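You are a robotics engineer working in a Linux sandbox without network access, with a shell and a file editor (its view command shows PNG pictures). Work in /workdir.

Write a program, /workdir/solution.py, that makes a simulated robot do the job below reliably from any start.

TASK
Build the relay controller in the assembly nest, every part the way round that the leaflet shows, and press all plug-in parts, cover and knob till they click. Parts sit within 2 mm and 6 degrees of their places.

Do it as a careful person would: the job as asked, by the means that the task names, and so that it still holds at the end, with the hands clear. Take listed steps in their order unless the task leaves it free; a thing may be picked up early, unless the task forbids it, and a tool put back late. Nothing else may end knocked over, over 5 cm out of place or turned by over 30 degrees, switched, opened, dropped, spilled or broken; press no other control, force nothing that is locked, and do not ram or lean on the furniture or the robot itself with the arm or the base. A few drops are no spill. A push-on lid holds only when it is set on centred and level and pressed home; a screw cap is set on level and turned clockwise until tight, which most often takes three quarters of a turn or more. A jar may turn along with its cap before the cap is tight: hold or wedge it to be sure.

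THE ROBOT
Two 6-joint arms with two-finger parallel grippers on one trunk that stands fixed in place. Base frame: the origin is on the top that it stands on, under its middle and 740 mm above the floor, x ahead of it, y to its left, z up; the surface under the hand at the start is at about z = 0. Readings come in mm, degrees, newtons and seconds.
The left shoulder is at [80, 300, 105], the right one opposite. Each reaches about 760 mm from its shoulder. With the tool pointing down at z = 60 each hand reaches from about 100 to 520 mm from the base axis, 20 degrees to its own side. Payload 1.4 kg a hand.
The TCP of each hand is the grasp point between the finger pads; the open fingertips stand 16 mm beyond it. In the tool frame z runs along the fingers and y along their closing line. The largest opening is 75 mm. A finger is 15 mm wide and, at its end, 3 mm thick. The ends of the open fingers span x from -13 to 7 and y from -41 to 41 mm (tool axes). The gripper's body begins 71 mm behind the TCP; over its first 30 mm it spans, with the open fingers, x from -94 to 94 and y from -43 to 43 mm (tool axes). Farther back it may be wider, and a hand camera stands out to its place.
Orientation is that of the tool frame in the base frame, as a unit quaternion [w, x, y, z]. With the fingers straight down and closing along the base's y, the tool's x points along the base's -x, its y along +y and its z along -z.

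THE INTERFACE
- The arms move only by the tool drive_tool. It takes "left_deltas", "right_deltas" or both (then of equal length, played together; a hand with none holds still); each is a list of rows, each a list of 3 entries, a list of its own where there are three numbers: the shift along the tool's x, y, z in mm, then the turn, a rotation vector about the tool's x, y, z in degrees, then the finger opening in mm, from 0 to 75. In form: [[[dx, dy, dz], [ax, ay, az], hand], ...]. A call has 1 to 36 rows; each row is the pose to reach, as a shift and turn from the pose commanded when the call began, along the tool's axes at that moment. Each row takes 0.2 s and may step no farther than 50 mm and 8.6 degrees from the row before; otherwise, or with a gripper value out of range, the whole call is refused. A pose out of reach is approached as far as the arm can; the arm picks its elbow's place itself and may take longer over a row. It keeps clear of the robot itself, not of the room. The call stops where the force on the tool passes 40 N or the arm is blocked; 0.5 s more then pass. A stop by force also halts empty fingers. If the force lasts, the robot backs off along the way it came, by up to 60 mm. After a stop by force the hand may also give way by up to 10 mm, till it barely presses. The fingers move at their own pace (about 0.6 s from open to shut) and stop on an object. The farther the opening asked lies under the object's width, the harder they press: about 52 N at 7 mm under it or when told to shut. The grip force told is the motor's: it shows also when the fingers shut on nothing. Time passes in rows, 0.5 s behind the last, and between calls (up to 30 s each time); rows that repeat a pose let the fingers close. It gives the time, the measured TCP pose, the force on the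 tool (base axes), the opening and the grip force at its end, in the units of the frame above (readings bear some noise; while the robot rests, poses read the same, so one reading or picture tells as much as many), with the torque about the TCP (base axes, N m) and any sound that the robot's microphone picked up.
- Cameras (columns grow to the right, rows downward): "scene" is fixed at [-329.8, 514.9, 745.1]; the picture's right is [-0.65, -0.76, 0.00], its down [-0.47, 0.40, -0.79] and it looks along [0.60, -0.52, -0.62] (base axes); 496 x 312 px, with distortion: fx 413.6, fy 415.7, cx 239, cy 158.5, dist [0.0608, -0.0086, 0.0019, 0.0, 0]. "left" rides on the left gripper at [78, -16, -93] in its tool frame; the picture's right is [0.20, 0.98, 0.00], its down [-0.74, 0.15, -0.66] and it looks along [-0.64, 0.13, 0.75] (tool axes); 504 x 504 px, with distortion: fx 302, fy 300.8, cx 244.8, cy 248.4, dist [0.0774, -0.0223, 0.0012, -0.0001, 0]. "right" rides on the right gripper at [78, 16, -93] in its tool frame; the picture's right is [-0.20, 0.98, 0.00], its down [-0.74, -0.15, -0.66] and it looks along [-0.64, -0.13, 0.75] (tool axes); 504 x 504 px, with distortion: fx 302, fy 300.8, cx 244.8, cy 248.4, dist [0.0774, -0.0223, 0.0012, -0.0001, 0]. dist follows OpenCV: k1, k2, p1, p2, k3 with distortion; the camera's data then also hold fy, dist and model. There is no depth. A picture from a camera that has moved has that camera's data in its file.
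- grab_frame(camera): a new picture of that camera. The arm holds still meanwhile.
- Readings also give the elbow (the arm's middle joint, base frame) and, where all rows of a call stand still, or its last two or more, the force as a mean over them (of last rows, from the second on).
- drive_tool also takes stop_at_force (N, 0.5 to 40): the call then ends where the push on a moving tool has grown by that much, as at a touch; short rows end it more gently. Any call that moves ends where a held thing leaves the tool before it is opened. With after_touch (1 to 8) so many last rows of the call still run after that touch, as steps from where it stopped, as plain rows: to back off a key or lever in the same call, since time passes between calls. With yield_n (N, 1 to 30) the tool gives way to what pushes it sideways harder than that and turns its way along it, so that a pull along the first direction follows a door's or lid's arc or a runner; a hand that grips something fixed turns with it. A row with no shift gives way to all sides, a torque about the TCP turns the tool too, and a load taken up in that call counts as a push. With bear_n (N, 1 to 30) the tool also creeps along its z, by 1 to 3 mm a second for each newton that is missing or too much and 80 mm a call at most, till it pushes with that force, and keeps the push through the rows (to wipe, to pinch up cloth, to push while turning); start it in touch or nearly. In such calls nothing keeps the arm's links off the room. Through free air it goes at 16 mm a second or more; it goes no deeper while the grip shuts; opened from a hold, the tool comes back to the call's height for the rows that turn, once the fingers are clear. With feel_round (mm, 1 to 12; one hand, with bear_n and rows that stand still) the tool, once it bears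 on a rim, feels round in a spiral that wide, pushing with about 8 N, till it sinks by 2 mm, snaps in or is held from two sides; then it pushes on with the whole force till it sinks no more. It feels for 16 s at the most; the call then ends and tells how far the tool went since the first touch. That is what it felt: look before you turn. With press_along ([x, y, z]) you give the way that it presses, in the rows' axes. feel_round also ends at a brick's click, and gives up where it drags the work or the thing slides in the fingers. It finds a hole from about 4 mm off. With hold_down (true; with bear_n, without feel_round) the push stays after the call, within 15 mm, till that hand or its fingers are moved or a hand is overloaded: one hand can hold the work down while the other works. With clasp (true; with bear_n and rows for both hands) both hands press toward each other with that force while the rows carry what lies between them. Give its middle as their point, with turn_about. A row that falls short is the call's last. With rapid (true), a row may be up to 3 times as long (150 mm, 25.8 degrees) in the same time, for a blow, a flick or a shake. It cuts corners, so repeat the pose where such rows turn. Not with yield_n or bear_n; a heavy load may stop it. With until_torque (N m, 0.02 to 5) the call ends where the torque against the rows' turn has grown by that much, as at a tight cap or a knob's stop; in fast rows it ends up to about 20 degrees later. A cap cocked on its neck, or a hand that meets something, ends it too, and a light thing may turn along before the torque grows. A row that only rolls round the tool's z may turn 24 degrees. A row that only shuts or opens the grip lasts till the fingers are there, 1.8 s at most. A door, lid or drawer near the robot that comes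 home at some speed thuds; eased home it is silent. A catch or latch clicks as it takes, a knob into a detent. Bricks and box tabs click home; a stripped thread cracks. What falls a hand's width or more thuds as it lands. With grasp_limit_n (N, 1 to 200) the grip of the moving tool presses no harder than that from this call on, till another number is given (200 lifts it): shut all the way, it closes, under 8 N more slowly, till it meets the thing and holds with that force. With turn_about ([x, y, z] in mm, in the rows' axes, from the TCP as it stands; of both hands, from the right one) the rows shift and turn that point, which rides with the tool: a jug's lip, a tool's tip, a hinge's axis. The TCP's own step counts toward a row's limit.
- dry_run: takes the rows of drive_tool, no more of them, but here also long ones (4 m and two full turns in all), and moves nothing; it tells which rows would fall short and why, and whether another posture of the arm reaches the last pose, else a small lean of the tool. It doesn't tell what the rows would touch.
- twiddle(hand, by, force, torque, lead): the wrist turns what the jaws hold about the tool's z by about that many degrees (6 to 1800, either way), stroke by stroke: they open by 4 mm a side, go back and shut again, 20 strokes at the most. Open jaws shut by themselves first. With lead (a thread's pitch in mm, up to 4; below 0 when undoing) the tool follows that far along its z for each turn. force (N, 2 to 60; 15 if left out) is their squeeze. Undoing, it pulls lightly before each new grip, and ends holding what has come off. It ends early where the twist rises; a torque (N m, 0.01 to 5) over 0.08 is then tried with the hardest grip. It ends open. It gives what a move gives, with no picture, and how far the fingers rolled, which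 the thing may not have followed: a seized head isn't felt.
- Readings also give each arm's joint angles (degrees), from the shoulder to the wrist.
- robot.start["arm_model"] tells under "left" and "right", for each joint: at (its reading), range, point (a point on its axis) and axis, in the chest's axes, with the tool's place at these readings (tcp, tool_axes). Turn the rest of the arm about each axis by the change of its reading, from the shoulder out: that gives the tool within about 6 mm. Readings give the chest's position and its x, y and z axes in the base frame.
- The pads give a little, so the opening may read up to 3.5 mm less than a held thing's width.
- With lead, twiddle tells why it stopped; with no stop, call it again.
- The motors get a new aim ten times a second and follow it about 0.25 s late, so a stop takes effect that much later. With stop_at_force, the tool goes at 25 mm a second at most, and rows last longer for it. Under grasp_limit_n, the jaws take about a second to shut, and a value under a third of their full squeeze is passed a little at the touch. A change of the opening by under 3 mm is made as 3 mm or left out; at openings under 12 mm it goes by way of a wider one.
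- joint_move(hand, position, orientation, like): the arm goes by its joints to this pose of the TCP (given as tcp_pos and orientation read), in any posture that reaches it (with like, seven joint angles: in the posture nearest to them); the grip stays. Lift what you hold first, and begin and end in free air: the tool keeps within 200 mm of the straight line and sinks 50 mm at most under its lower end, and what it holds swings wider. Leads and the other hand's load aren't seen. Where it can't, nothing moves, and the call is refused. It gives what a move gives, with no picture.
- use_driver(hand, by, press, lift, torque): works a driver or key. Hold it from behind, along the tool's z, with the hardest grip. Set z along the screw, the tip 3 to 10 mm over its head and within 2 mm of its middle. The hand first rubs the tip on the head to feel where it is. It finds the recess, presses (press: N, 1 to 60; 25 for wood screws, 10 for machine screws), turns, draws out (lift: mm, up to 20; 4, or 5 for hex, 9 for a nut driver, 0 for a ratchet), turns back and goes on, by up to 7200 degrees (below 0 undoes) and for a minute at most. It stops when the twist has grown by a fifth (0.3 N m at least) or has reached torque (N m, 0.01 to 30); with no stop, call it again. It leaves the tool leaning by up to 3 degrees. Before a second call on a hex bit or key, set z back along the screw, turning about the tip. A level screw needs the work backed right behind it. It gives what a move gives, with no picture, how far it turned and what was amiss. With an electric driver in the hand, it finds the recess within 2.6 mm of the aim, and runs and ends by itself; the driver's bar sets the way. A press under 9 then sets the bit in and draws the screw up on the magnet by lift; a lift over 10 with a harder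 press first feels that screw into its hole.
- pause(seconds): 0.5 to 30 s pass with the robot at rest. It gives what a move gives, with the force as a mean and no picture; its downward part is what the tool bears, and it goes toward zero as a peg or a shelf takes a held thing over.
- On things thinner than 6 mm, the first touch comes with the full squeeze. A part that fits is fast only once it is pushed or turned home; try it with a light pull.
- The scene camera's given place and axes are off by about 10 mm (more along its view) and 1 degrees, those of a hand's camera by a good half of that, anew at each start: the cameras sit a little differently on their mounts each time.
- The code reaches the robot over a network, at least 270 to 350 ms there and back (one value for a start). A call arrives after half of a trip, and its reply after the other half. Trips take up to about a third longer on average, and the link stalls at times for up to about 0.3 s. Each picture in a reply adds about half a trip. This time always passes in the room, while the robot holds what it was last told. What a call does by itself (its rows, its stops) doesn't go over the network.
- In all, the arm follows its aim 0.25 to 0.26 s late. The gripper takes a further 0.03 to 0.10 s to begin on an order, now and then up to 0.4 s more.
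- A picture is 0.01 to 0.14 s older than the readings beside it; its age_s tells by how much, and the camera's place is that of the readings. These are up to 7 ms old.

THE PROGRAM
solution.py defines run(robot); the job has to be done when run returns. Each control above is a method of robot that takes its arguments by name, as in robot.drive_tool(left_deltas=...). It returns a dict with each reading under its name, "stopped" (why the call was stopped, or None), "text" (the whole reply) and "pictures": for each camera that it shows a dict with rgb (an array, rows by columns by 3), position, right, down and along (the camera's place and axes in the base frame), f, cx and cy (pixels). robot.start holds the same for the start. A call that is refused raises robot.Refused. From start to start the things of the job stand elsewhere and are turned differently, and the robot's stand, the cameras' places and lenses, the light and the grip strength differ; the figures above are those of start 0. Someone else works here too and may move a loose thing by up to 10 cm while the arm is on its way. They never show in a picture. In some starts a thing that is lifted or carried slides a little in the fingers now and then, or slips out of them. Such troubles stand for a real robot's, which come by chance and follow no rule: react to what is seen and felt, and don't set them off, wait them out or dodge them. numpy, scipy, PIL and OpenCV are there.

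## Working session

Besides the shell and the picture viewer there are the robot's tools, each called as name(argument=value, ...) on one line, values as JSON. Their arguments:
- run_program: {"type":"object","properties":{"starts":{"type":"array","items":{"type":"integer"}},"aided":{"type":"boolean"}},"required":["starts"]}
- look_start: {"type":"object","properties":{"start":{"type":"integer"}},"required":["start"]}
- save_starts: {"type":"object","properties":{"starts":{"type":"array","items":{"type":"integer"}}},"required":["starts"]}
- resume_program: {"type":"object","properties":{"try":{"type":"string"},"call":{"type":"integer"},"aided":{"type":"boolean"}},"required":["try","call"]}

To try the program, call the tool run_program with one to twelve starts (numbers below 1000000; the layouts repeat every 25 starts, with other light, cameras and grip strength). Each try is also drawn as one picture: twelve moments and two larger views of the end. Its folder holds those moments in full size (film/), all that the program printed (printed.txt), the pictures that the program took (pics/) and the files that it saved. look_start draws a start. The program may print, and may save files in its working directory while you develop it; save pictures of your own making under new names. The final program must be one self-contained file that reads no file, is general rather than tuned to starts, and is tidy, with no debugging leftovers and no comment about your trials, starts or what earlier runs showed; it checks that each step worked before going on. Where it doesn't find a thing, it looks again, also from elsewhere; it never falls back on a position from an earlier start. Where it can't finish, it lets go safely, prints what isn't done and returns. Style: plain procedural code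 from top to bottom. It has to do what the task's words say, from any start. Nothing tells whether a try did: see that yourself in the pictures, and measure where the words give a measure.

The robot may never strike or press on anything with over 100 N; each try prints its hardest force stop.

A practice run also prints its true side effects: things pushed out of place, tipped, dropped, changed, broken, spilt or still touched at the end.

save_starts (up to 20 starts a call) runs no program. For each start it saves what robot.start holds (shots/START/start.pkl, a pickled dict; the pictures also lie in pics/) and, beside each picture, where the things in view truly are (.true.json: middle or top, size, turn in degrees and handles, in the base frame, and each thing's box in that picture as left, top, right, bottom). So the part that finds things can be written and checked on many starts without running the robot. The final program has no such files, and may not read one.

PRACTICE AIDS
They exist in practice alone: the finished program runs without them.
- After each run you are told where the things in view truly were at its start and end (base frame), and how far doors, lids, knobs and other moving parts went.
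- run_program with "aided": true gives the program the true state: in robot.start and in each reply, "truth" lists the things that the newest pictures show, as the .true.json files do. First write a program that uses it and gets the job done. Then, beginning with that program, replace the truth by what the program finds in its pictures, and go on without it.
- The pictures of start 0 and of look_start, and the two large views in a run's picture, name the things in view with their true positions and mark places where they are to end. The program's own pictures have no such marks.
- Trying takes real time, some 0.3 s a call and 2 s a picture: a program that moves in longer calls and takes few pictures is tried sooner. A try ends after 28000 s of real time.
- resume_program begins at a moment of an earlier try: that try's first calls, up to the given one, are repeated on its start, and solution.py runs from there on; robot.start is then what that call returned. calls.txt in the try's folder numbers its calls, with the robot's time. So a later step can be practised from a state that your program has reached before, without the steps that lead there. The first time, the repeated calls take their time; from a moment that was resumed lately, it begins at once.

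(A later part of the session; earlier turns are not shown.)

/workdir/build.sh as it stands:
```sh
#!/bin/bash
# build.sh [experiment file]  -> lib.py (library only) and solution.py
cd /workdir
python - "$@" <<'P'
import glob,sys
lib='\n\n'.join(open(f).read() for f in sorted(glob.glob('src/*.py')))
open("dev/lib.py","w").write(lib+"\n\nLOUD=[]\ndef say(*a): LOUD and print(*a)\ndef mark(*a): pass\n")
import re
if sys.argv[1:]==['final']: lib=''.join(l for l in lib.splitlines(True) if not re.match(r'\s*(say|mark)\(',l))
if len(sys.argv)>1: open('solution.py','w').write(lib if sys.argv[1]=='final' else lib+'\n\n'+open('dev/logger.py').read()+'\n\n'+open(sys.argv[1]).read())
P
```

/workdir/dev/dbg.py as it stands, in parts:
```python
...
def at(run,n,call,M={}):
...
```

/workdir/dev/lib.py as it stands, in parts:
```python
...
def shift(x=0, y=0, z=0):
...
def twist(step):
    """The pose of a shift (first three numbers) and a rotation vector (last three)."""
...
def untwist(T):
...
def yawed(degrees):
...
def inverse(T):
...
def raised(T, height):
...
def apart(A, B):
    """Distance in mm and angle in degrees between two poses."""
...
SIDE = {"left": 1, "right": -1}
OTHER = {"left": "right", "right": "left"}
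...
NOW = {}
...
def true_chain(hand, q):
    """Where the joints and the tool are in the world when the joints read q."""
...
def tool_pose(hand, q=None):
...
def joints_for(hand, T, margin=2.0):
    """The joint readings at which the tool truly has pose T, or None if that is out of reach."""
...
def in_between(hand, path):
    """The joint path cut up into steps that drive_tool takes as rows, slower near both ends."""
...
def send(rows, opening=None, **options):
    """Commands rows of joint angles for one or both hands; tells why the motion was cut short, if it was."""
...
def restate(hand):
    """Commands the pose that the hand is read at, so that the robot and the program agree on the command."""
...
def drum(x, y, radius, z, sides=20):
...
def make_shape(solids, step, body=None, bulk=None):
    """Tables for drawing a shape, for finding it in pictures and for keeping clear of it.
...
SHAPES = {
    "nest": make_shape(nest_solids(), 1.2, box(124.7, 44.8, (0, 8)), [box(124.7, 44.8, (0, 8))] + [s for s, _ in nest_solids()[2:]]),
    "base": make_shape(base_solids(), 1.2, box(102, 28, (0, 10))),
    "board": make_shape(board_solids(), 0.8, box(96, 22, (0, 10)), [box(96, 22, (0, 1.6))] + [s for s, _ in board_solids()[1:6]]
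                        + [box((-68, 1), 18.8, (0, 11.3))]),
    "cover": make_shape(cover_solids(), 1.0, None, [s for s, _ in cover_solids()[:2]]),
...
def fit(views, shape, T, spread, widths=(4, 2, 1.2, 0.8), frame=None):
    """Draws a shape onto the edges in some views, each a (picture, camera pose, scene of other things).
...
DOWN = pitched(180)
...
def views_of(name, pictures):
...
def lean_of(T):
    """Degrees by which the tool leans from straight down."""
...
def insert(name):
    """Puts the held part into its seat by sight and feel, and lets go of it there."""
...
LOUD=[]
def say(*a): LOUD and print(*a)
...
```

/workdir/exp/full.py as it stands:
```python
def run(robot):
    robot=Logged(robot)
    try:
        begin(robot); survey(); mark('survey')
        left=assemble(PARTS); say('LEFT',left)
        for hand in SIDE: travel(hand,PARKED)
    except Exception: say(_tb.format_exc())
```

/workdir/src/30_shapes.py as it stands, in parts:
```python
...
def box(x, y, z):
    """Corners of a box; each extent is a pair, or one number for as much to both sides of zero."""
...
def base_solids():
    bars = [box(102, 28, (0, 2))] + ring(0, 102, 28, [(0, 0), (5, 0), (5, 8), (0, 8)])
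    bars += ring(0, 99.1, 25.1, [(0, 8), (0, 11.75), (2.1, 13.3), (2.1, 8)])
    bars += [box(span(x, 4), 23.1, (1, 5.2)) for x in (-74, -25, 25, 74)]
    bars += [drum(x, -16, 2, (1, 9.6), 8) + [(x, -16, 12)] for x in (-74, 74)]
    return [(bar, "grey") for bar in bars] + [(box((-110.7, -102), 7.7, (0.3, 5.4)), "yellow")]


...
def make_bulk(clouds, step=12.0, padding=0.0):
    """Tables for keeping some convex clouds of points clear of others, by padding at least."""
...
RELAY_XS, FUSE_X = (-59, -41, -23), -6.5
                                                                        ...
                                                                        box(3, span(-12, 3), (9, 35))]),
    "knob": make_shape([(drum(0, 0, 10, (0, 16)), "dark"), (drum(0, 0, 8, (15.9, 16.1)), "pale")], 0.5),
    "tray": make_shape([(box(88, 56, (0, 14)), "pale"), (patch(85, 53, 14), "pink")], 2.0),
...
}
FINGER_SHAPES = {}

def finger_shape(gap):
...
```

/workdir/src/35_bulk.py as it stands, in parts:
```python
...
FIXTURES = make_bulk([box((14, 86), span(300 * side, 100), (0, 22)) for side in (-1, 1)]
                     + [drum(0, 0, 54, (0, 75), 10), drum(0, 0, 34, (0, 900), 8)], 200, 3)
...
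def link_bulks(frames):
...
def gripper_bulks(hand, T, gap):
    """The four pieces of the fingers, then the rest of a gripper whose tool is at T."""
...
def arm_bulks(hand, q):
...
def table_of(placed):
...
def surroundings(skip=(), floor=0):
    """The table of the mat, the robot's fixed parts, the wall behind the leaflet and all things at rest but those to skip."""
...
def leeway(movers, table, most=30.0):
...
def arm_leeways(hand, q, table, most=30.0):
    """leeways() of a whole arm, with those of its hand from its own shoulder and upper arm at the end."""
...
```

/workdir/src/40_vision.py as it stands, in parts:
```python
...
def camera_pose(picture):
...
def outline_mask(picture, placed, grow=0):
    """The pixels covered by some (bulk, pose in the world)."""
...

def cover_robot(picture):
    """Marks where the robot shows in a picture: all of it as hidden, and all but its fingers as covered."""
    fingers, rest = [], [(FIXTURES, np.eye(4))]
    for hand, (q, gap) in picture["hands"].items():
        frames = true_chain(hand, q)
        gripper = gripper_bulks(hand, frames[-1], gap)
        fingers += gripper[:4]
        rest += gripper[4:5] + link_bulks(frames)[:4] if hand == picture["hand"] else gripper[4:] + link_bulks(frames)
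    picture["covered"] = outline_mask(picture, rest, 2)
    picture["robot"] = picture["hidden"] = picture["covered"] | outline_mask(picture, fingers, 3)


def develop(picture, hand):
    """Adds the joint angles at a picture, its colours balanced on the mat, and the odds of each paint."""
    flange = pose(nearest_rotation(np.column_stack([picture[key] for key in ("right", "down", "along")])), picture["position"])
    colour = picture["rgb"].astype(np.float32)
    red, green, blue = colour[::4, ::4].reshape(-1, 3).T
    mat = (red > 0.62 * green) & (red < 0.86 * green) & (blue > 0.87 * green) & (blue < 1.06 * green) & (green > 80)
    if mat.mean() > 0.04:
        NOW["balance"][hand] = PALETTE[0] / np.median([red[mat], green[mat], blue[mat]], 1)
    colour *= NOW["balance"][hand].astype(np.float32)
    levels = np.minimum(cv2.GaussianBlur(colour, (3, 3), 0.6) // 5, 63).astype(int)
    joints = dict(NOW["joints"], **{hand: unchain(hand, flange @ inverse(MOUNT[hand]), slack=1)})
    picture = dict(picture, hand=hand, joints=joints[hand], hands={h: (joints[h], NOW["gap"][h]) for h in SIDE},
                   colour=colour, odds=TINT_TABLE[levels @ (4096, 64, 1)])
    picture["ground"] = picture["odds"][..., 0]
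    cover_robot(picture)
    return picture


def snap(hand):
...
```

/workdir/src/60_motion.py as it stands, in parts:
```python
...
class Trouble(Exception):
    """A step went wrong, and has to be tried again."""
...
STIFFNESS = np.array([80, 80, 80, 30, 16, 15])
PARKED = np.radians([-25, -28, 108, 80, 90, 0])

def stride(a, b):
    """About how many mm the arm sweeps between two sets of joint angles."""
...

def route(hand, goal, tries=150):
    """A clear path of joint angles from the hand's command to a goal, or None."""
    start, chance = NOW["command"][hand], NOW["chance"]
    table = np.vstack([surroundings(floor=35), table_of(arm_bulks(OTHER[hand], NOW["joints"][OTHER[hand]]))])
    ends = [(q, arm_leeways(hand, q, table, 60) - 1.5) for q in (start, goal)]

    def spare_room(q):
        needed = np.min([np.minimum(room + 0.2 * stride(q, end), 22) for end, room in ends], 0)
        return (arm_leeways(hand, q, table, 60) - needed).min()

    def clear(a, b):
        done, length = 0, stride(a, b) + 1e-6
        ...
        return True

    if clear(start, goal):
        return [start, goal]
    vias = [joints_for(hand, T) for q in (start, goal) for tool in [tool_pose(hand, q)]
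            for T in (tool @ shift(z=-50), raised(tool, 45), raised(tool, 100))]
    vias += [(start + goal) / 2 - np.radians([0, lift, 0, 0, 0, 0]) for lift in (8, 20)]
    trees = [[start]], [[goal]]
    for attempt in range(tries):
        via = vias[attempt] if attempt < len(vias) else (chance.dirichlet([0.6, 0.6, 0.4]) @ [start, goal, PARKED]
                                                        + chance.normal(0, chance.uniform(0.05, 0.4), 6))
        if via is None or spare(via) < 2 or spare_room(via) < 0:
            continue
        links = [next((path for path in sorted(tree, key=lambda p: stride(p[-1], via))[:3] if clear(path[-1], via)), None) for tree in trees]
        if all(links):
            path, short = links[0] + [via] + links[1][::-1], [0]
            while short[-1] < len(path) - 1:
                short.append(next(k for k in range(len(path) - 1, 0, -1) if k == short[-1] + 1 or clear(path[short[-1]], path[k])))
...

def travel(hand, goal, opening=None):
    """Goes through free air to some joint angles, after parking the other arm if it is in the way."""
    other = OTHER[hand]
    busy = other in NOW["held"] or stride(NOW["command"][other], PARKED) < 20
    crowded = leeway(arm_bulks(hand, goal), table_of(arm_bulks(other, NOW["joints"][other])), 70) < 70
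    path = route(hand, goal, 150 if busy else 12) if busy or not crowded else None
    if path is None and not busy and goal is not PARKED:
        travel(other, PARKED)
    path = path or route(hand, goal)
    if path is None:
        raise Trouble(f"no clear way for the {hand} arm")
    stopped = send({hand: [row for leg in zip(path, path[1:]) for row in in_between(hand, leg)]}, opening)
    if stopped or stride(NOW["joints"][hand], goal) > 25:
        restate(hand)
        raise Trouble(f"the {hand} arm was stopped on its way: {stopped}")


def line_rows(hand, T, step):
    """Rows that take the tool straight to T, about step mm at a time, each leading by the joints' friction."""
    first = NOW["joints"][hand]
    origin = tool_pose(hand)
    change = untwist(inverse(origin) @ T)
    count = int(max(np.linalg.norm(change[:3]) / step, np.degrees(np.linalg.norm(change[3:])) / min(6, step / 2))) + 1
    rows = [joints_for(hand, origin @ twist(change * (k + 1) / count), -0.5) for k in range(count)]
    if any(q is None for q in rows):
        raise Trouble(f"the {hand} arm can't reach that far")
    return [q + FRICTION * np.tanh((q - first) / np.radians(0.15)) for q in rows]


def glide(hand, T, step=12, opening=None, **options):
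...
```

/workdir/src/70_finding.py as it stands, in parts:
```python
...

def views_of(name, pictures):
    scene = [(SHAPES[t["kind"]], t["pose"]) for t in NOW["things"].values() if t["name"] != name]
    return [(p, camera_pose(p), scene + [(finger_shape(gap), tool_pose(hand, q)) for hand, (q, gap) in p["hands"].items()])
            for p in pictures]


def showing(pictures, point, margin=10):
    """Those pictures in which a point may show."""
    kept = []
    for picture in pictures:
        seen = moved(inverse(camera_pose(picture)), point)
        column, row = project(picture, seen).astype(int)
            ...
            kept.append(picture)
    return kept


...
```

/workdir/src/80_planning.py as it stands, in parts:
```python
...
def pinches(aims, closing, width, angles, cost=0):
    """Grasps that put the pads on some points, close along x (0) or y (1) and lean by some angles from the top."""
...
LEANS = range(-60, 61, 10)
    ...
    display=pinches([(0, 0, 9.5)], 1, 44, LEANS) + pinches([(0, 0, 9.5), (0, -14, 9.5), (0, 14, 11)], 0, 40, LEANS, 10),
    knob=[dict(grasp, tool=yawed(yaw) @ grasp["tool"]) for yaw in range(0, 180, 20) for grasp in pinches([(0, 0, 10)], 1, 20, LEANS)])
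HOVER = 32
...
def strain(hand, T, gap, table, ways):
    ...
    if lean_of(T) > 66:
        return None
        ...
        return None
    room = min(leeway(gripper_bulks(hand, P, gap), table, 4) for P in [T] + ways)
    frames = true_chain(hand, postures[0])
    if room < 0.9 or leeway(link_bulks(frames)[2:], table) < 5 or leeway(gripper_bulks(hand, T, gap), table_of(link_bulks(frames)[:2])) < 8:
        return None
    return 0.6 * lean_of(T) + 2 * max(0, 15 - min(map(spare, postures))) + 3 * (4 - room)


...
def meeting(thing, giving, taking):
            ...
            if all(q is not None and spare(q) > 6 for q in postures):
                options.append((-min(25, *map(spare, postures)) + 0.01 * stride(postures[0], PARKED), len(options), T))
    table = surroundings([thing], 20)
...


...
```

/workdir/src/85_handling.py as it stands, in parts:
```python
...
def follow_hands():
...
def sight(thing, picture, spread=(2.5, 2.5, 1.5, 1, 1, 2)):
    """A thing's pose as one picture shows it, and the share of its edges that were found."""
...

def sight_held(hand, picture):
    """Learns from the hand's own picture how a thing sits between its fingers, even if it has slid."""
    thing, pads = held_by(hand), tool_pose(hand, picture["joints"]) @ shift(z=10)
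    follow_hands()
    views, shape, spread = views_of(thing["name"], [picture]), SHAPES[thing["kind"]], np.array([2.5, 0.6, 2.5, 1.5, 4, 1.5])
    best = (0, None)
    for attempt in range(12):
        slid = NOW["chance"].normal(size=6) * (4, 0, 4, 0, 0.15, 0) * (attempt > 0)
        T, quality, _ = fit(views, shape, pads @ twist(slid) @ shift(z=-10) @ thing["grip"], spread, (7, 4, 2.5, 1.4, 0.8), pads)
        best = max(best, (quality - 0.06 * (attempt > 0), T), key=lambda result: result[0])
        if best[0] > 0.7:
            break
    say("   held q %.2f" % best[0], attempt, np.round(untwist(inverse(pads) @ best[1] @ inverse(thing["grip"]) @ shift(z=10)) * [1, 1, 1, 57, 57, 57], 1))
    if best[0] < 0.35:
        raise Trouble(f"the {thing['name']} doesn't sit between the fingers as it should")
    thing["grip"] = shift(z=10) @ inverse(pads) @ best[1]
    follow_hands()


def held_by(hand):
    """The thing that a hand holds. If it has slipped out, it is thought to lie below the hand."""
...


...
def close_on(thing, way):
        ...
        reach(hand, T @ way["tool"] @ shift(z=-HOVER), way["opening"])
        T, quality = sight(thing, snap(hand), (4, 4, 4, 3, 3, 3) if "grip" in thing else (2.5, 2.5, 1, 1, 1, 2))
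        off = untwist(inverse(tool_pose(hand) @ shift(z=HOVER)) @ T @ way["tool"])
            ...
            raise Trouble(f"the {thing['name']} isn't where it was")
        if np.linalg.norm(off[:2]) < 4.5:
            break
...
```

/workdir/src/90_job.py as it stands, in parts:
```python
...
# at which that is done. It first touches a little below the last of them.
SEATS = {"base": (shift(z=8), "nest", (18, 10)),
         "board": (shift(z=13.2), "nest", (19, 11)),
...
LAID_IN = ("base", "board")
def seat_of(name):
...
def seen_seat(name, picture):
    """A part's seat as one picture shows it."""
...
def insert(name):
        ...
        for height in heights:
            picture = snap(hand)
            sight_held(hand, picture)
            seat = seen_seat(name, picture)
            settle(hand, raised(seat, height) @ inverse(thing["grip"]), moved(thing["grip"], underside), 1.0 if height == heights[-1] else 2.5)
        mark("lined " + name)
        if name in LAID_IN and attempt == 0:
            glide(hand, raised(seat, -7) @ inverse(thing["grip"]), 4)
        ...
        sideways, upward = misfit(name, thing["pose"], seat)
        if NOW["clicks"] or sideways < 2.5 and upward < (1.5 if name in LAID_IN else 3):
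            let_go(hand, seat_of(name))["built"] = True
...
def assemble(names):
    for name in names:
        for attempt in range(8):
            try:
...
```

View /workdir/v/a.png

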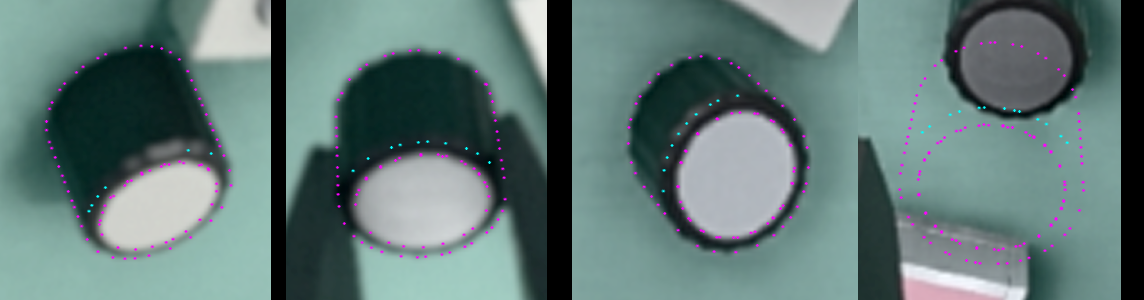

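```bash
cd /workdir; cat > /tmp/a.py <<'P'
import sys; sys.path.insert(0,'/workdir/dev')
from dbg import *
V=[]
for n,ks,c in ((6,(1,2,3),(359,-193)),(20,(1,2,3,4,5),(340,-104))):
    P=at(16,n,45); NOW['things'].pop('knob')
    for k in ks:
        v=views_of('knob',[P[k]]); T,q,_=fit(v,SHAPES['knob'],shift(*c,-2),(4,4,4,10,10,10),(7,4,2.5,1.4,.8)); print(q,T[:3,3])
        if q>.7: V.append((v,T))
res=[]
for r,h,cr,ch in itertools.product((9.6,9.8),(15,15.5,16),(7.7,8),(.1,.6)):
    S=make_shape([(drum(0,0,r,(0,h)),'dark'),(drum(0,0,cr,(h-.1,h+ch)),'pale')],.5)
    o=[fit(v,S,T,(4,4,4,10,10,10),(3,1.4,.8)) for v,T in V]
    res.append((np.mean([x[1] for x in o]),r,h,cr,ch,np.mean([x[0][2,3] for x in o]),np.mean([lean_of(x[0]@DOWN) for x in o])))
for x in sorted(res)[::-1][:8]: print(np.array(x)*[100,1,1,1,1,1,1])
P
python /tmp/a.py
```

```text
0.8603149313130858 [ 357.2  -195.15   -3.92]
0.8360946110517836 [ 359.15 -190.32   -3.16]
0.8529401879345468 [ 357.16 -189.83   -3.98]
0.8059581647087793 [ 337.79 -103.79   -3.89]
0.8597577723629141 [ 341.06 -103.48   -3.03]
0.0 [ 340. -104.   -2.]
0.8639556288620927 [ 340.47 -106.06   -4.4 ]
0.84831531797363 [ 339.66 -103.32   -2.33]
[84.99  9.8  15.5   8.    0.1  -1.51  1.61]
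[84.8   9.8  15.    8.    0.1  -0.48  2.25]
[84.76  9.8  16.    8.    0.1  -2.45  1.25]
[84.53  9.6  15.    7.7   0.1   2.02  1.52]
[84.44  9.8  15.5   7.7   0.1  -0.24  1.31]
[84.38  9.6  15.5   8.    0.1  -0.09  2.01]
[84.25  9.6  15.    8.    0.1   0.75  2.63]
[84.24  9.6  15.5   7.7   0.1   1.04  1.25]
```

```bash
cd /workdir; cat > dev/ed.py <<'P'
def sub(f,a,b,n=1):
    p='/workdir/src/'+f; s=open(p).read(); assert a in s,(f,a); open(p,'w').write(s.replace(a,b) if n==0 else s.replace(a,b,n))
def between(f,a,b,new):
    p='/workdir/src/'+f; s=open(p).read(); i=s.index(a); j=s.index(b,i) if b else len(s); open(p,'w').write(s[:i]+new+s[j:])
P
python - <<'P'
import sys; sys.path.insert(0,'dev')
from ed import *
sub('30_shapes.py','drum(0, 0, 10, (0, 16)), "dark"), (drum(0, 0, 8, (15.9, 16.1))','drum(0, 0, 9.75, (0, 15.7)), "dark"), (drum(0, 0, 7.75, (15.6, 15.8))')
sub('30_shapes.py','23.1, (1, 5.2))','23.1, (1, 6))')
sub('30_shapes.py','FINGER_SHAPES = {}','''PALM = make_shape([(box((-94, 7), 41, (-84, -64)), "dark"), (drum(-44, 0, 31, (-170, -84), 10), "dark")], 20)
FINGER_SHAPES = {}''')
sub('80_planning.py','pinches([(0, 0, 10)], 1, 20, LEANS)','pinches([(0, 0, 10)], 1, 19.5, LEANS)')
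between('40_vision.py','def cover_robot(','def develop(','''def cover_robot(picture):
    """Marks where the robot shows in a picture: all of it as hidden, and as covered but for its fingers and what lies behind a held thing."""
    back = inverse(camera_pose(picture))
    depth = min([(back @ tool_pose(hand))[2, 3] for hand in NOW["held"]], default=np.inf)
    seen, covering = [], [(FIXTURES, np.eye(4))]
    for hand, (q, gap) in picture["hands"].items():
        frames = true_chain(hand, q)
        gripper = gripper_bulks(hand, frames[-1], gap)
        body = gripper[4:5] + link_bulks(frames)[:4] if hand == picture["hand"] else gripper[4:] + link_bulks(frames)
        seen += gripper[:4] + body
        covering += [(bulk, T) for bulk, T in body if (back @ T @ bulk["middle"])[2] < depth]
    picture["covered"] = outline_mask(picture, covering, 2)
    picture["robot"] = picture["hidden"] = picture["covered"] | outline_mask(picture, seen, 3)


''')
between('70_finding.py','def views_of(','def showing(','''def views_of(name, pictures):
    scene = [(SHAPES[t["kind"]], t["pose"]) for t in NOW["things"].values() if t["name"] != name]
    views = []
    for picture in pictures:
        hands = [(finger_shape(gap), tool_pose(hand, q)) for hand, (q, gap) in picture["hands"].items()]
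        hands += [(PALM, tool_pose(OTHER[picture["hand"]]))] * bool(NOW["held"])
        views.append((picture, camera_pose(picture), scene + hands))
    return views


''')
sub('60_motion.py','''def route(hand, goal, tries=150):
    """A clear path of joint angles from the hand's command to a goal, or None."""''','''def route(hand, goal, margin):
    """A path of joint angles from the hand's command to a goal that keeps some margin from everything, or None."""''')
sub('60_motion.py','surroundings(floor=35)','surroundings(floor=1.6 * margin)')
sub('60_motion.py','np.minimum(room + 0.2 * stride(q, end), 22)','np.minimum(room + margin ** 2 / 2400 * stride(q, end), margin)')
sub('60_motion.py','for attempt in range(tries):','for attempt in range(100):')
between('60_motion.py','def travel(','def line_rows(','''def travel(hand, goal, opening=None):
    """Goes through free air to some joint angles, after parking the other arm if it is in the way."""
    other = OTHER[hand]
    ends = [table_of(arm_bulks(hand, q)) for q in (NOW["joints"][hand], goal)]

    def room(q):
        return min(leeway(arm_bulks(other, q), table, 80) for table in ends)

    if other not in NOW["held"] and room(NOW["joints"][other]) < 70:
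        clear = [q for q in PARKINGS if arm_leeways(other, q, surroundings()).min() > 25]
        best = max(clear + [NOW["joints"][other]], key=room)
        if room(best) > room(NOW["joints"][other]) + 10:
            drive(other, best)
    if other not in NOW["held"] and route(hand, goal, 22) is None and stride(NOW["joints"][other], PARKINGS).min() > 30:
        drive(other, PARKINGS[0])
    drive(hand, goal, opening)


def drive(hand, goal, opening=None):
    path = next(filter(None, (route(hand, goal, margin) for margin in (22, 14, 8))), None)
    if path is None:
        raise Trouble(f"no clear way for the {hand} arm")
    stopped = send({hand: [row for leg in zip(path, path[1:]) for row in in_between(hand, leg)]}, opening)
    if stopped or stride(NOW["joints"][hand], goal) > 25:
        restate(hand)
        raise Trouble(f"the {hand} arm was stopped on its way: {stopped}")


''')
sub('60_motion.py','PARKED = np.radians([-25, -28, 108, 80, 90, 0])','PARKINGS = np.radians([[turn, lean, 80 - lean, 80, 90, 0] for lean in (-28, -10) for turn in (-25, -55, -85)])')
sub('60_motion.py','[start, goal, PARKED]','[start, goal, PARKINGS[0]]')
sub('80_planning.py','stride(postures[0], PARKED)','stride(postures[0], PARKINGS[0])')
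sub('35_bulk.py','FLOOR =','PILLARS = {hand: make_bulk([drum(60, 300 * side, 60, (0, 420), 10)], 200) for hand, side in SIDE.items()}\nFLOOR =')
between('80_planning.py','    frames = true_chain(hand, postures[0])','    return 0.6 * lean_of','''    links, gripper = link_bulks(true_chain(hand, postures[0])), gripper_bulks(hand, T, gap)
    if (room < 0.9 or leeway(links[2:], table) < 5 or leeway(gripper, table_of(links[:2])) < 8
            or leeway(gripper + links, table_of([(PILLARS[OTHER[hand]], np.eye(4))])) < 15):
        return None
''')
between('85_handling.py','def sight_held(','def held_by(','''def sight_held(hand, picture):
    """Learns from the hand's own picture how a thing sits between its fingers, even if it has slid."""
    thing, pads = held_by(hand), tool_pose(hand, picture["joints"]) @ shift(z=10)
    follow_hands()
    views, shape, widths = views_of(thing["name"], [picture]), SHAPES[thing["kind"]], (7, 4, 2.5, 1.4, 0.8)
    expected = pads @ shift(z=-10) @ thing["grip"]
    T, best, _ = fit(views, shape, expected, (2, 0.6, 2, 0.7, 0.5, 0.7), widths, pads)
    for attempt in range(1 if best > 0.72 else 12):
        slid = twist(NOW["chance"].normal(size=6) * (4, 0, 4, 0, 0.15, 0) * (attempt > 0))
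        other, quality, _ = fit(views, shape, pads @ slid @ inverse(pads) @ expected, (3, 0.6, 3, 2, 5, 2), widths, pads)
        if quality > best + 0.05 or quality > best and apart(other, expected)[1] > 5:
            T, best = other, quality
    say("   held q %.2f" % best, np.round(untwist(inverse(pads) @ T @ inverse(expected) @ pads) * [1, 1, 1, 57, 57, 57], 1))
    if best < 0.35:
        raise Trouble(f"the {thing['name']} doesn't sit between the fingers as it should")
    thing["grip"] = shift(z=10) @ inverse(pads) @ T
    follow_hands()


''')
sub('85_handling.py','(4, 4, 4, 3, 3, 3) if "grip" in thing else (2.5, 2.5, 1, 1, 1, 2)','(4, 4, 4, 0.7, 0.7, 0.7) if "grip" in thing else (2.5, 2.5, 1, 0.7, 0.7, 1.5)')
sub('85_handling.py','off[:2]) < 4.5','off[:2]) < 7')
between('90_job.py','SEATS = {','LAID_IN','''SEATS = {"base": (shift(z=8), "nest", (18, 11)),
         "board": (shift(z=14), "nest", (19, 11)),
         "yellow relay": (shift(RELAY_XS[0], 0, 16), "board", (16, 8)),
         "teal relay": (shift(RELAY_XS[1], 0, 16), "board", (16, 8)),
         "second yellow relay": (shift(RELAY_XS[2], 0, 16), "board", (16, 8)),
         "fuse": (shift(FUSE_X, 0, 16.3), "board", (16, 8)),
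         "display": (shift(48, 0, 28), "board", (18, 10)),
         "cover": (shift(z=16), "nest", (58, 22, 14)),
         "knob": (shift(48, -12, 56), "cover", (17, 9)),
         "orange plug": (shift(88, 0, 23.8), "cover", (18, 10)),
         "green plug": (shift(-88, 0, 23.8) @ yawed(180), "cover", (18, 10))}
''')
between('90_job.py','        if name in LAID_IN and attempt == 0:','        picture = snap(hand)\n        sight_held(hand, picture)\n        seat = seen_seat(name, picture)\n        sideways','''        if name == "base" and attempt < 2:
            glide(hand, raised(seat, -6) @ inverse(thing["grip"]), 4)
        else:
            send({hand: [NOW["command"][hand]] * 3}, bear_n=10 if name in LAID_IN else 30, feel_round=3,
                 press_along=(-tool_pose(hand)[2, :3]).tolist())
        restate(hand)
''')
sub('90_job.py','sideways < 2.5 and upward < (1.5 if name in LAID_IN else 3)','sideways < 3 and upward < 3')
P
sed -i 's/travel(hand,PARKED)/travel(hand,PARKINGS[0])/' exp/full.py; ./build.sh exp/full.py; cat > /tmp/a.py <<'P'
import sys; sys.path.insert(0,'/workdir/dev')
from dbg import *
lib.LOUD.append(1)
for c in (440,463,486):
    P=at(16,1,c); th=NOW['held']['right']; T,q=sight(th,P[-1],(4,4,4,.7,.7,.7)); print(q,(T-th['pose'])[:3,3])
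at(16,20,59); hand='right'; th=NOW['held'][hand]
goal=joints_for(hand,raised(seat_of('base'),18)@inverse(th['grip']))
for m in (22,14,8): t=time.time(); print(route(hand,goal,m),time.time()-t)
P
python /tmp/a.py
```

```text
      heard snap
      heard snap
0.800226551975144 [-0.26  1.37 -0.45]
0.8212066270738502 [ 0.49  0.66 -0.3 ]
0.841107025820779 [ 1.72 -3.07  1.03]
None 0.20425963401794434
[array([ 1.3 ,  0.87,  0.87,  1.08,  1.39, -0.45]), array([ 0.8 ,  0.25,  1.66,  0.98,  1.3 , -0.77]), array([ 0.83,  0.33,  1.74,  0.8 ,  1.31, -0.73])] 0.032677650451660156
[array([ 1.3 ,  0.87,  0.87,  1.08,  1.39, -0.45]), array([ 0.83,  0.33,  1.74,  0.8 ,  1.31, -0.73])] 0.021803617477416992
```

```bash
cd /workdir; sed -i 's/for attempt in range(8):/for attempt in range(4):/' src/90_job.py; ./build.sh exp/full.py; cat > dev/brief.sh <<'P'
#!/bin/bash
# brief.sh run [start] : key lines of the logs
for d in /workdir/runs/$(printf %03d $1)_start${2:-*}; do echo "== $d"; grep -E 'misfit|TROUBLE|stopped|heard|## built|carry|move |LEFT|Error|blank|press' $d/dbg.txt | grep -v 'sank and bears' | sed 's/  */ /g; s/real.*//; s/; the commanded.*//' | cut -c1-110; done
P
chmod +x dev/brief.sh
```

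```text
(no output)
```

run_program(starts=[1,11,20,15])

```text
start 1: the program ran to its end; ended at 612 s after 277 calls; force stops 0; side effects: rc relay is still touched; picture: runs/017_start1/film.png
truly, at the start (base frame, mm): dark grey housing base middle [185.0, 88.0, 7.0], turned 103.0 degrees; blue main board middle [415.0, 311.0, 13.0], turned -67.0 degrees; yellow plug-in relay middle [436.0, 4.0, 7.0], turned 46.0 degrees; teal plug-in relay middle [407.0, -114.0, 7.0], turned 126.0 degrees; yellow plug-in relay middle [173.0, -144.0, 7.0], turned 173.0 degrees; red fuse carrier middle [317.0, -268.0, 5.0], turned -72.0 degrees; orange terminal plug middle [491.0, -123.0, 7.0], turned 33.0 degrees; small display board middle [469.0, -204.0, 18.0], turned -98.0 degrees; pale grey housing cover middle [207.0, 366.0, 20.0], turned -95.0 degrees; black knob middle [400.0, 55.0, 8.0], turned -98.0 degrees; foam kit tray middle [300.0, -140.0, 7.0], turned -90.0 degrees; controller leaflet middle [618.0, 150.0, 133.0], turned -89.0 degrees; finished goods bin middle [635.0, -370.0, 30.0], turned -90.0 degrees
truly, at the end (base frame, mm): dark grey housing base middle [305.0, 135.0, 15.0], turned -90.0 degrees; blue main board middle [306.0, 131.0, 27.0], turned -90.0 degrees; yellow plug-in relay middle [214.0, -374.0, 184.0], turned 153.0 degrees; teal plug-in relay middle [306.0, 172.0, 31.0], turned -90.0 degrees; yellow plug-in relay middle [306.0, 190.0, 31.0], turned -90.0 degrees; red fuse carrier middle [317.0, -268.0, 5.0], turned -72.0 degrees; green terminal plug middle [242.0, -269.0, 7.0], turned 77.0 degrees; small display board middle [469.0, -204.0, 18.0], turned -98.0 degrees; pale grey housing cover middle [207.0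, 366.0, 20.0], turned -95.0 degrees; black knob middle [400.0, 55.0, 8.0], turned -98.0 degrees; foam kit tray middle [300.0, -140.0, 7.0], turned -90.0 degrees

start 11: the program ran to its end; ended at 534 s after 266 calls; force stops 0; side effects: rc relay is still touched; picture: runs/017_start11/film.png
truly, at the start (base frame, mm): dark grey housing base middle [166.0, 37.0, 7.0], turned -114.0 degrees; blue main board middle [288.0, 227.0, 13.0], turned -85.0 degrees; teal plug-in relay middle [432.0, -484.0, 7.0], turned -96.0 degrees; yellow plug-in relay middle [398.0, -368.0, 7.0], turned -12.0 degrees; red fuse carrier middle [201.0, -197.0, 5.0], turned 126.0 degrees; green terminal plug middle [220.0, -122.0, 7.0], turned -43.0 degrees; orange terminal plug middle [98.0, -115.0, 7.0], turned -68.0 degrees; small display board middle [423.0, -269.0, 18.0], turned -145.0 degrees; pale grey housing cover middle [456.0, 218.0, 20.0], turned -92.0 degrees; black knob middle [417.0, -45.0, 8.0], turned -46.0 degrees; foam kit tray middle [300.0, -340.0, 7.0], turned -90.0 degrees; controller leaflet middle [609.0, -29.0, 133.0], turned -91.0 degrees; finished goods bin middle [635.0, -570.0, 30.0], turned -90.0 degrees
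truly, at the end (base frame, mm): dark grey housing base middle [305.0, -66.0, 15.0], turned -90.0 degrees; blue main board middle [380.0, -81.0, 32.0], turned -140.0 degrees; yellow plug-in relay middle [532.0, -452.0, 7.0], turned 25.0 degrees; teal plug-in relay middle [214.0, -366.0, 178.0], turned 158.0 degrees; yellow plug-in relay middle [425.0, -42.0, 34.0], turned -138.0 degrees; red fuse carrier middle [201.0, -197.0, 5.0], turned 126.0 degrees; green terminal plug middle [220.0, -122.0, 7.0], turned -43.0 degrees; orange terminal plug middle [98.0, -115.0, 7.0], turned -68.0 degrees; small display board middle [423.0, -269.0, 18.0], turned -145.0 degrees; pale grey housing cover middle [456.0, 218.0, 20.0], turned -92.0 degrees; black knob middle [417.0, -45.0, 8.0], turned -46.0 degrees; foam kit tray middle [300.0, -340.0, 7.0], turned -90.0 degrees

start 20: the program ran to its end; ended at 350 s after 186 calls; force stops 0; side effects: rc relay is still touched; picture: runs/017_start20/film.png
truly, at the start (base frame, mm): dark grey housing base middle [178.0, 241.0, 7.0], turned -79.0 degrees; blue main board middle [338.0, 288.0, 13.0], turned -90.0 degrees; yellow plug-in relay middle [572.0, -299.0, 7.0], turned -69.0 degrees; yellow plug-in relay middle [94.0, -82.0, 7.0], turned 5.0 degrees; red fuse carrier middle [92.0, -146.0, 5.0], turned 103.0 degrees; green terminal plug middle [437.0, -168.0, 7.0], turned 133.0 degrees; orange terminal plug middle [150.0, -243.0, 7.0], turned 85.0 degrees; small display board middle [152.0, 17.0, 18.0], turned 69.0 degrees; pale grey housing cover middle [455.0, 220.0, 20.0], turned 89.0 degrees; black knob middle [343.0, -111.0, 8.0], turned 95.0 degrees; foam kit tray middle [300.0, -240.0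, 7.0], turned -90.0 degrees; finished goods bin middle [635.0, -470.0, 30.0], turned -90.0 degrees; controller leaflet middle [608.0, 17.0, 133.0], turned -89.0 degrees
truly, at the end (base frame, mm): dark grey housing base middle [305.0, 35.0, 15.0], turned -90.0 degrees; blue main board middle [306.0, 31.0, 27.0], turned -90.0 degrees; yellow plug-in relay middle [572.0, -299.0, 7.0], turned -69.0 degrees; teal plug-in relay middle [306.0, 69.0, 34.0], turned -90.0 degrees; yellow plug-in relay middle [306.0, 90.0, 31.0], turned -90.0 degrees; red fuse carrier middle [92.0, -146.0, 5.0], turned 103.0 degrees; green terminal plug middle [437.0, -168.0, 7.0], turned 133.0 degrees; orange terminal plug middle [150.0, -243.0, 7.0], turned 85.0 degrees; pale grey housing cover middle [455.0, 220.0, 20.0], turned 89.0 degrees; black knob middle [430.0, -59.0, 8.0], turned -165.0 degrees; controller leaflet middle [608.0, 17.0, 133.0], turned -89.0 degrees; foam kit tray middle [300.0, -240.0, 7.0], turned -90.0 degrees

start 15: the program ran to its end; ended at 335 s after 174 calls; force stops 0; side effects: rc relay is still touched; picture: runs/017_start15/film.png
truly, at the start (base frame, mm): dark grey housing base middle [268.0, 382.0, 7.0], turned -134.0 degrees; blue main board middle [128.0, 129.0, 13.0], turned 57.0 degrees; yellow plug-in relay middle [544.0, -253.0, 7.0], turned -7.0 degrees; teal plug-in relay middle [425.0, 23.0, 7.0], turned 14.0 degrees; yellow plug-in relay middle [446.0, -192.0, 7.0], turned -16.0 degrees; red fuse carrier middle [416.0, -60.0, 5.0], turned -43.0 degrees; green terminal plug middle [145.0, -239.0, 7.0], turned -100.0 degrees; orange terminal plug middle [159.0, -22.0, 7.0], turned 28.0 degrees; small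 display board middle [278.0, -406.0, 18.0], turned -27.0 degrees; pale grey housing cover middle [456.0, 355.0, 20.0], turned -105.0 degrees; black knob middle [414.0, -289.0, 8.0], turned 127.0 degrees; foam kit tray middle [300.0, -240.0, 7.0], turned -90.0 degrees; finished goods bin middle [635.0, -470.0, 30.0], turned -90.0 degrees; controller leaflet middle [591.0, 18.0, 133.0], turned -92.0 degrees
truly, at the end (base frame, mm): dark grey housing base middle [305.0, 35.0, 15.0], turned -90.0 degrees; blue main board middle [306.0, 31.0, 27.0], turned -90.0 degrees; yellow plug-in relay middle [544.0, -253.0, 7.0], turned -7.0 degrees; teal plug-in relay middle [425.0, 23.0, 7.0], turned 14.0 degrees; yellow plug-in relay middle [216.0, -372.0, 180.0], turned 155.0 degrees; red fuse carrier middle [416.0, -60.0, 5.0], turned -43.0 degrees; green terminal plug middle [145.0, -239.0, 7.0], turned -100.0 degrees; small display board middle [278.0, -406.0, 18.0], turned -27.0 degrees; pale grey housing cover middle [456.0, 355.0, 20.0], turned -105.0 degrees; black knob middle [414.0, -289.0, 8.0], turned 127.0 degrees; foam kit tray middle [300.0, -240.0, 7.0], turned -90.0 degrees
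```

```bash
cd /workdir; dev/brief.sh 17
```

```text
== /workdir/runs/017_start1
 24 43 carry base left cost 16 direct
 44 78 misfit [-0.1 -0.2 1.1 0.2 -0.2 -0. ]
 46 82 ## built base 
 48 85 carry board left cost 4 direct
 63 119 misfit [-1. 0. 0.9 -0.1 0.3 0.1]
 65 123 ## built board 
 70 137 carry yellow relay right cost 23 handover
 104 219 misfit [-0.1 -0.3 2.3 0.4 -0.2 -0.3]
 112 231 heard snap
 113 232 ## built yellow relay 
 118 249 carry teal relay right cost 23 handover
 151 321 misfit [ 1.4 2.5 4.6 0.9 -0.6 -0.2]
 159 345 misfit [-0. 0. 0.7 1. 0.6 0.1]
 167 358 heard snap
 168 359 ## built teal relay 
 172 370 carry second yellow relay right cost 25 handover
 186 394 TROUBLE the fingers missed the second yellow relay
 188 396 second yellow relay blank 0.40
 192 405 carry second yellow relay left cost 59 handover
 204 430 TROUBLE the right arm was stopped on its way: None
 206 432 move second yellow relay left None [430.81 10.88 14.5 ]
 215 450 carry second yellow relay left cost 61 handover
 241 515 misfit [-2.2 1.2 6. 1.9 3.9 -0.2]
 255 547 misfit [-1.4 1.1 3.1 0.8 2.5 -0.2]
 263 572 misfit [-0.1 0.6 5.1 1.9 2.1 -0.4]
 271 597 misfit [-2.3 1.3 6. 0.7 2.4 -0.9]
 272 599 TROUBLE the second yellow relay doesn't go in
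 274 601 TROUBLE the second yellow relay can't be moved
 274 601 LEFT second yellow relay
== /workdir/runs/017_start11
 24 41 carry base right cost 2 direct
 27 52 TROUBLE the base isn't where it was
 31 57 carry base right cost 7 direct
 48 79 misfit [ 1.6 0.5 1.1 0.2 -0.3 -0.2]
 50 82 ## built base 
 52 84 carry board left cost 10 direct
 74 135 misfit [-0.9 2.1 1.3 0.5 0.1 0.4]
 76 139 ## built board 
 81 152 carry yellow relay right cost 13 handover
 105 204 heard snap
 107 205 misfit [ 3.2 1. -2.2 -0.4 -2.6 -0.4]
 109 208 ## built yellow relay 
 113 217 carry teal relay right cost 14 handover
 138 263 TROUBLE the fingers missed the teal relay
 140 265 move teal relay right None [315.26 123.26 6.25]
 150 285 carry teal relay left cost 20 handover
 171 325 TROUBLE the fingers missed the teal relay
 173 327 move teal relay left None [318.23 137.93 6.25]
 183 350 carry teal relay left cost 30 handover
 220 432 misfit [ 1.3 0.3 3.3 2.1 -1.2 -1.6]
 233 462 misfit [ 1.3 0.5 3.7 0.6 0.2 -0.3]
 247 492 misfit [ 2.8 -0.5 6.5 -0.6 -0.9 -0.8]
 261 523 misfit [ 2.4 -0.6 6.9 -0.9 -0.8 -1. ]
 262 525 TROUBLE the teal relay doesn't go in
 264 527 TROUBLE the teal relay can't be moved
 264 527 LEFT teal relay
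 266 534 heard thud
== /workdir/runs/017_start15
 24 44 carry base left cost 61 direct
 46 74 misfit [ 1.5 -0.2 3.8 -0.8 -1.6 -0.3]
 59 88 misfit [-0.1 -0. 0.9 -0. 0.1 0.2]
 61 91 ## built base 
 63 95 carry board left cost 12 direct
 81 128 misfit [-1. -0.6 1.3 0.3 0.4 -0. ]
 83 132 ## built board 
 88 149 move yellow relay right 35.35224061200486 [270.88 250.32 6.25]
 110 188 TROUBLE the right arm was stopped on its way: None
 114 194 carry yellow relay left cost 27 handover
 146 266 misfit [-0. 1.8 2.6 2.8 1.7 -1.3]
 154 290 misfit [ 2.5 0.1 6.1 1.5 1.8 -2.1]
 168 322 TROUBLE the board isn't where it was
 170 325 TROUBLE the yellow relay can't be moved
 172 327 TROUBLE the yellow relay can't be moved
 172 327 LEFT yellow relay
== /workdir/runs/017_start20
 26 46 move knob right 24.006216421038516 [426.14 -49.88 0. ]
 46 84 carry base right cost 40 direct
 68 115 misfit [-0.7 1.2 1.5 0.2 -0.2 -0.3]
 70 118 ## built base 
 72 121 carry board left cost 4 direct
 90 155 misfit [-0. -0.9 0.9 0.4 0.4 0. ]
 92 158 ## built board 
 98 171 carry yellow relay right cost 13 handover
 126 232 misfit [ 1.1 -0.7 2.2 2. 0.2 0.2]
 134 245 heard snap
 135 246 ## built yellow relay 
 139 256 move teal relay left 20.653824835764617 [342.55 247.21 6.25]
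 141 261 TROUBLE the teal relay isn't where it was
 143 263 teal relay blank 0.19
 147 271 carry teal relay left cost 34 handover
 178 338 misfit [-2.1 1.2 1.6 1.2 2.9 -1.1]
 left=assemble(PARTS); say('LEFT',left)
 press_home(name)
 File "solution.py", line 1866, in press_home
```

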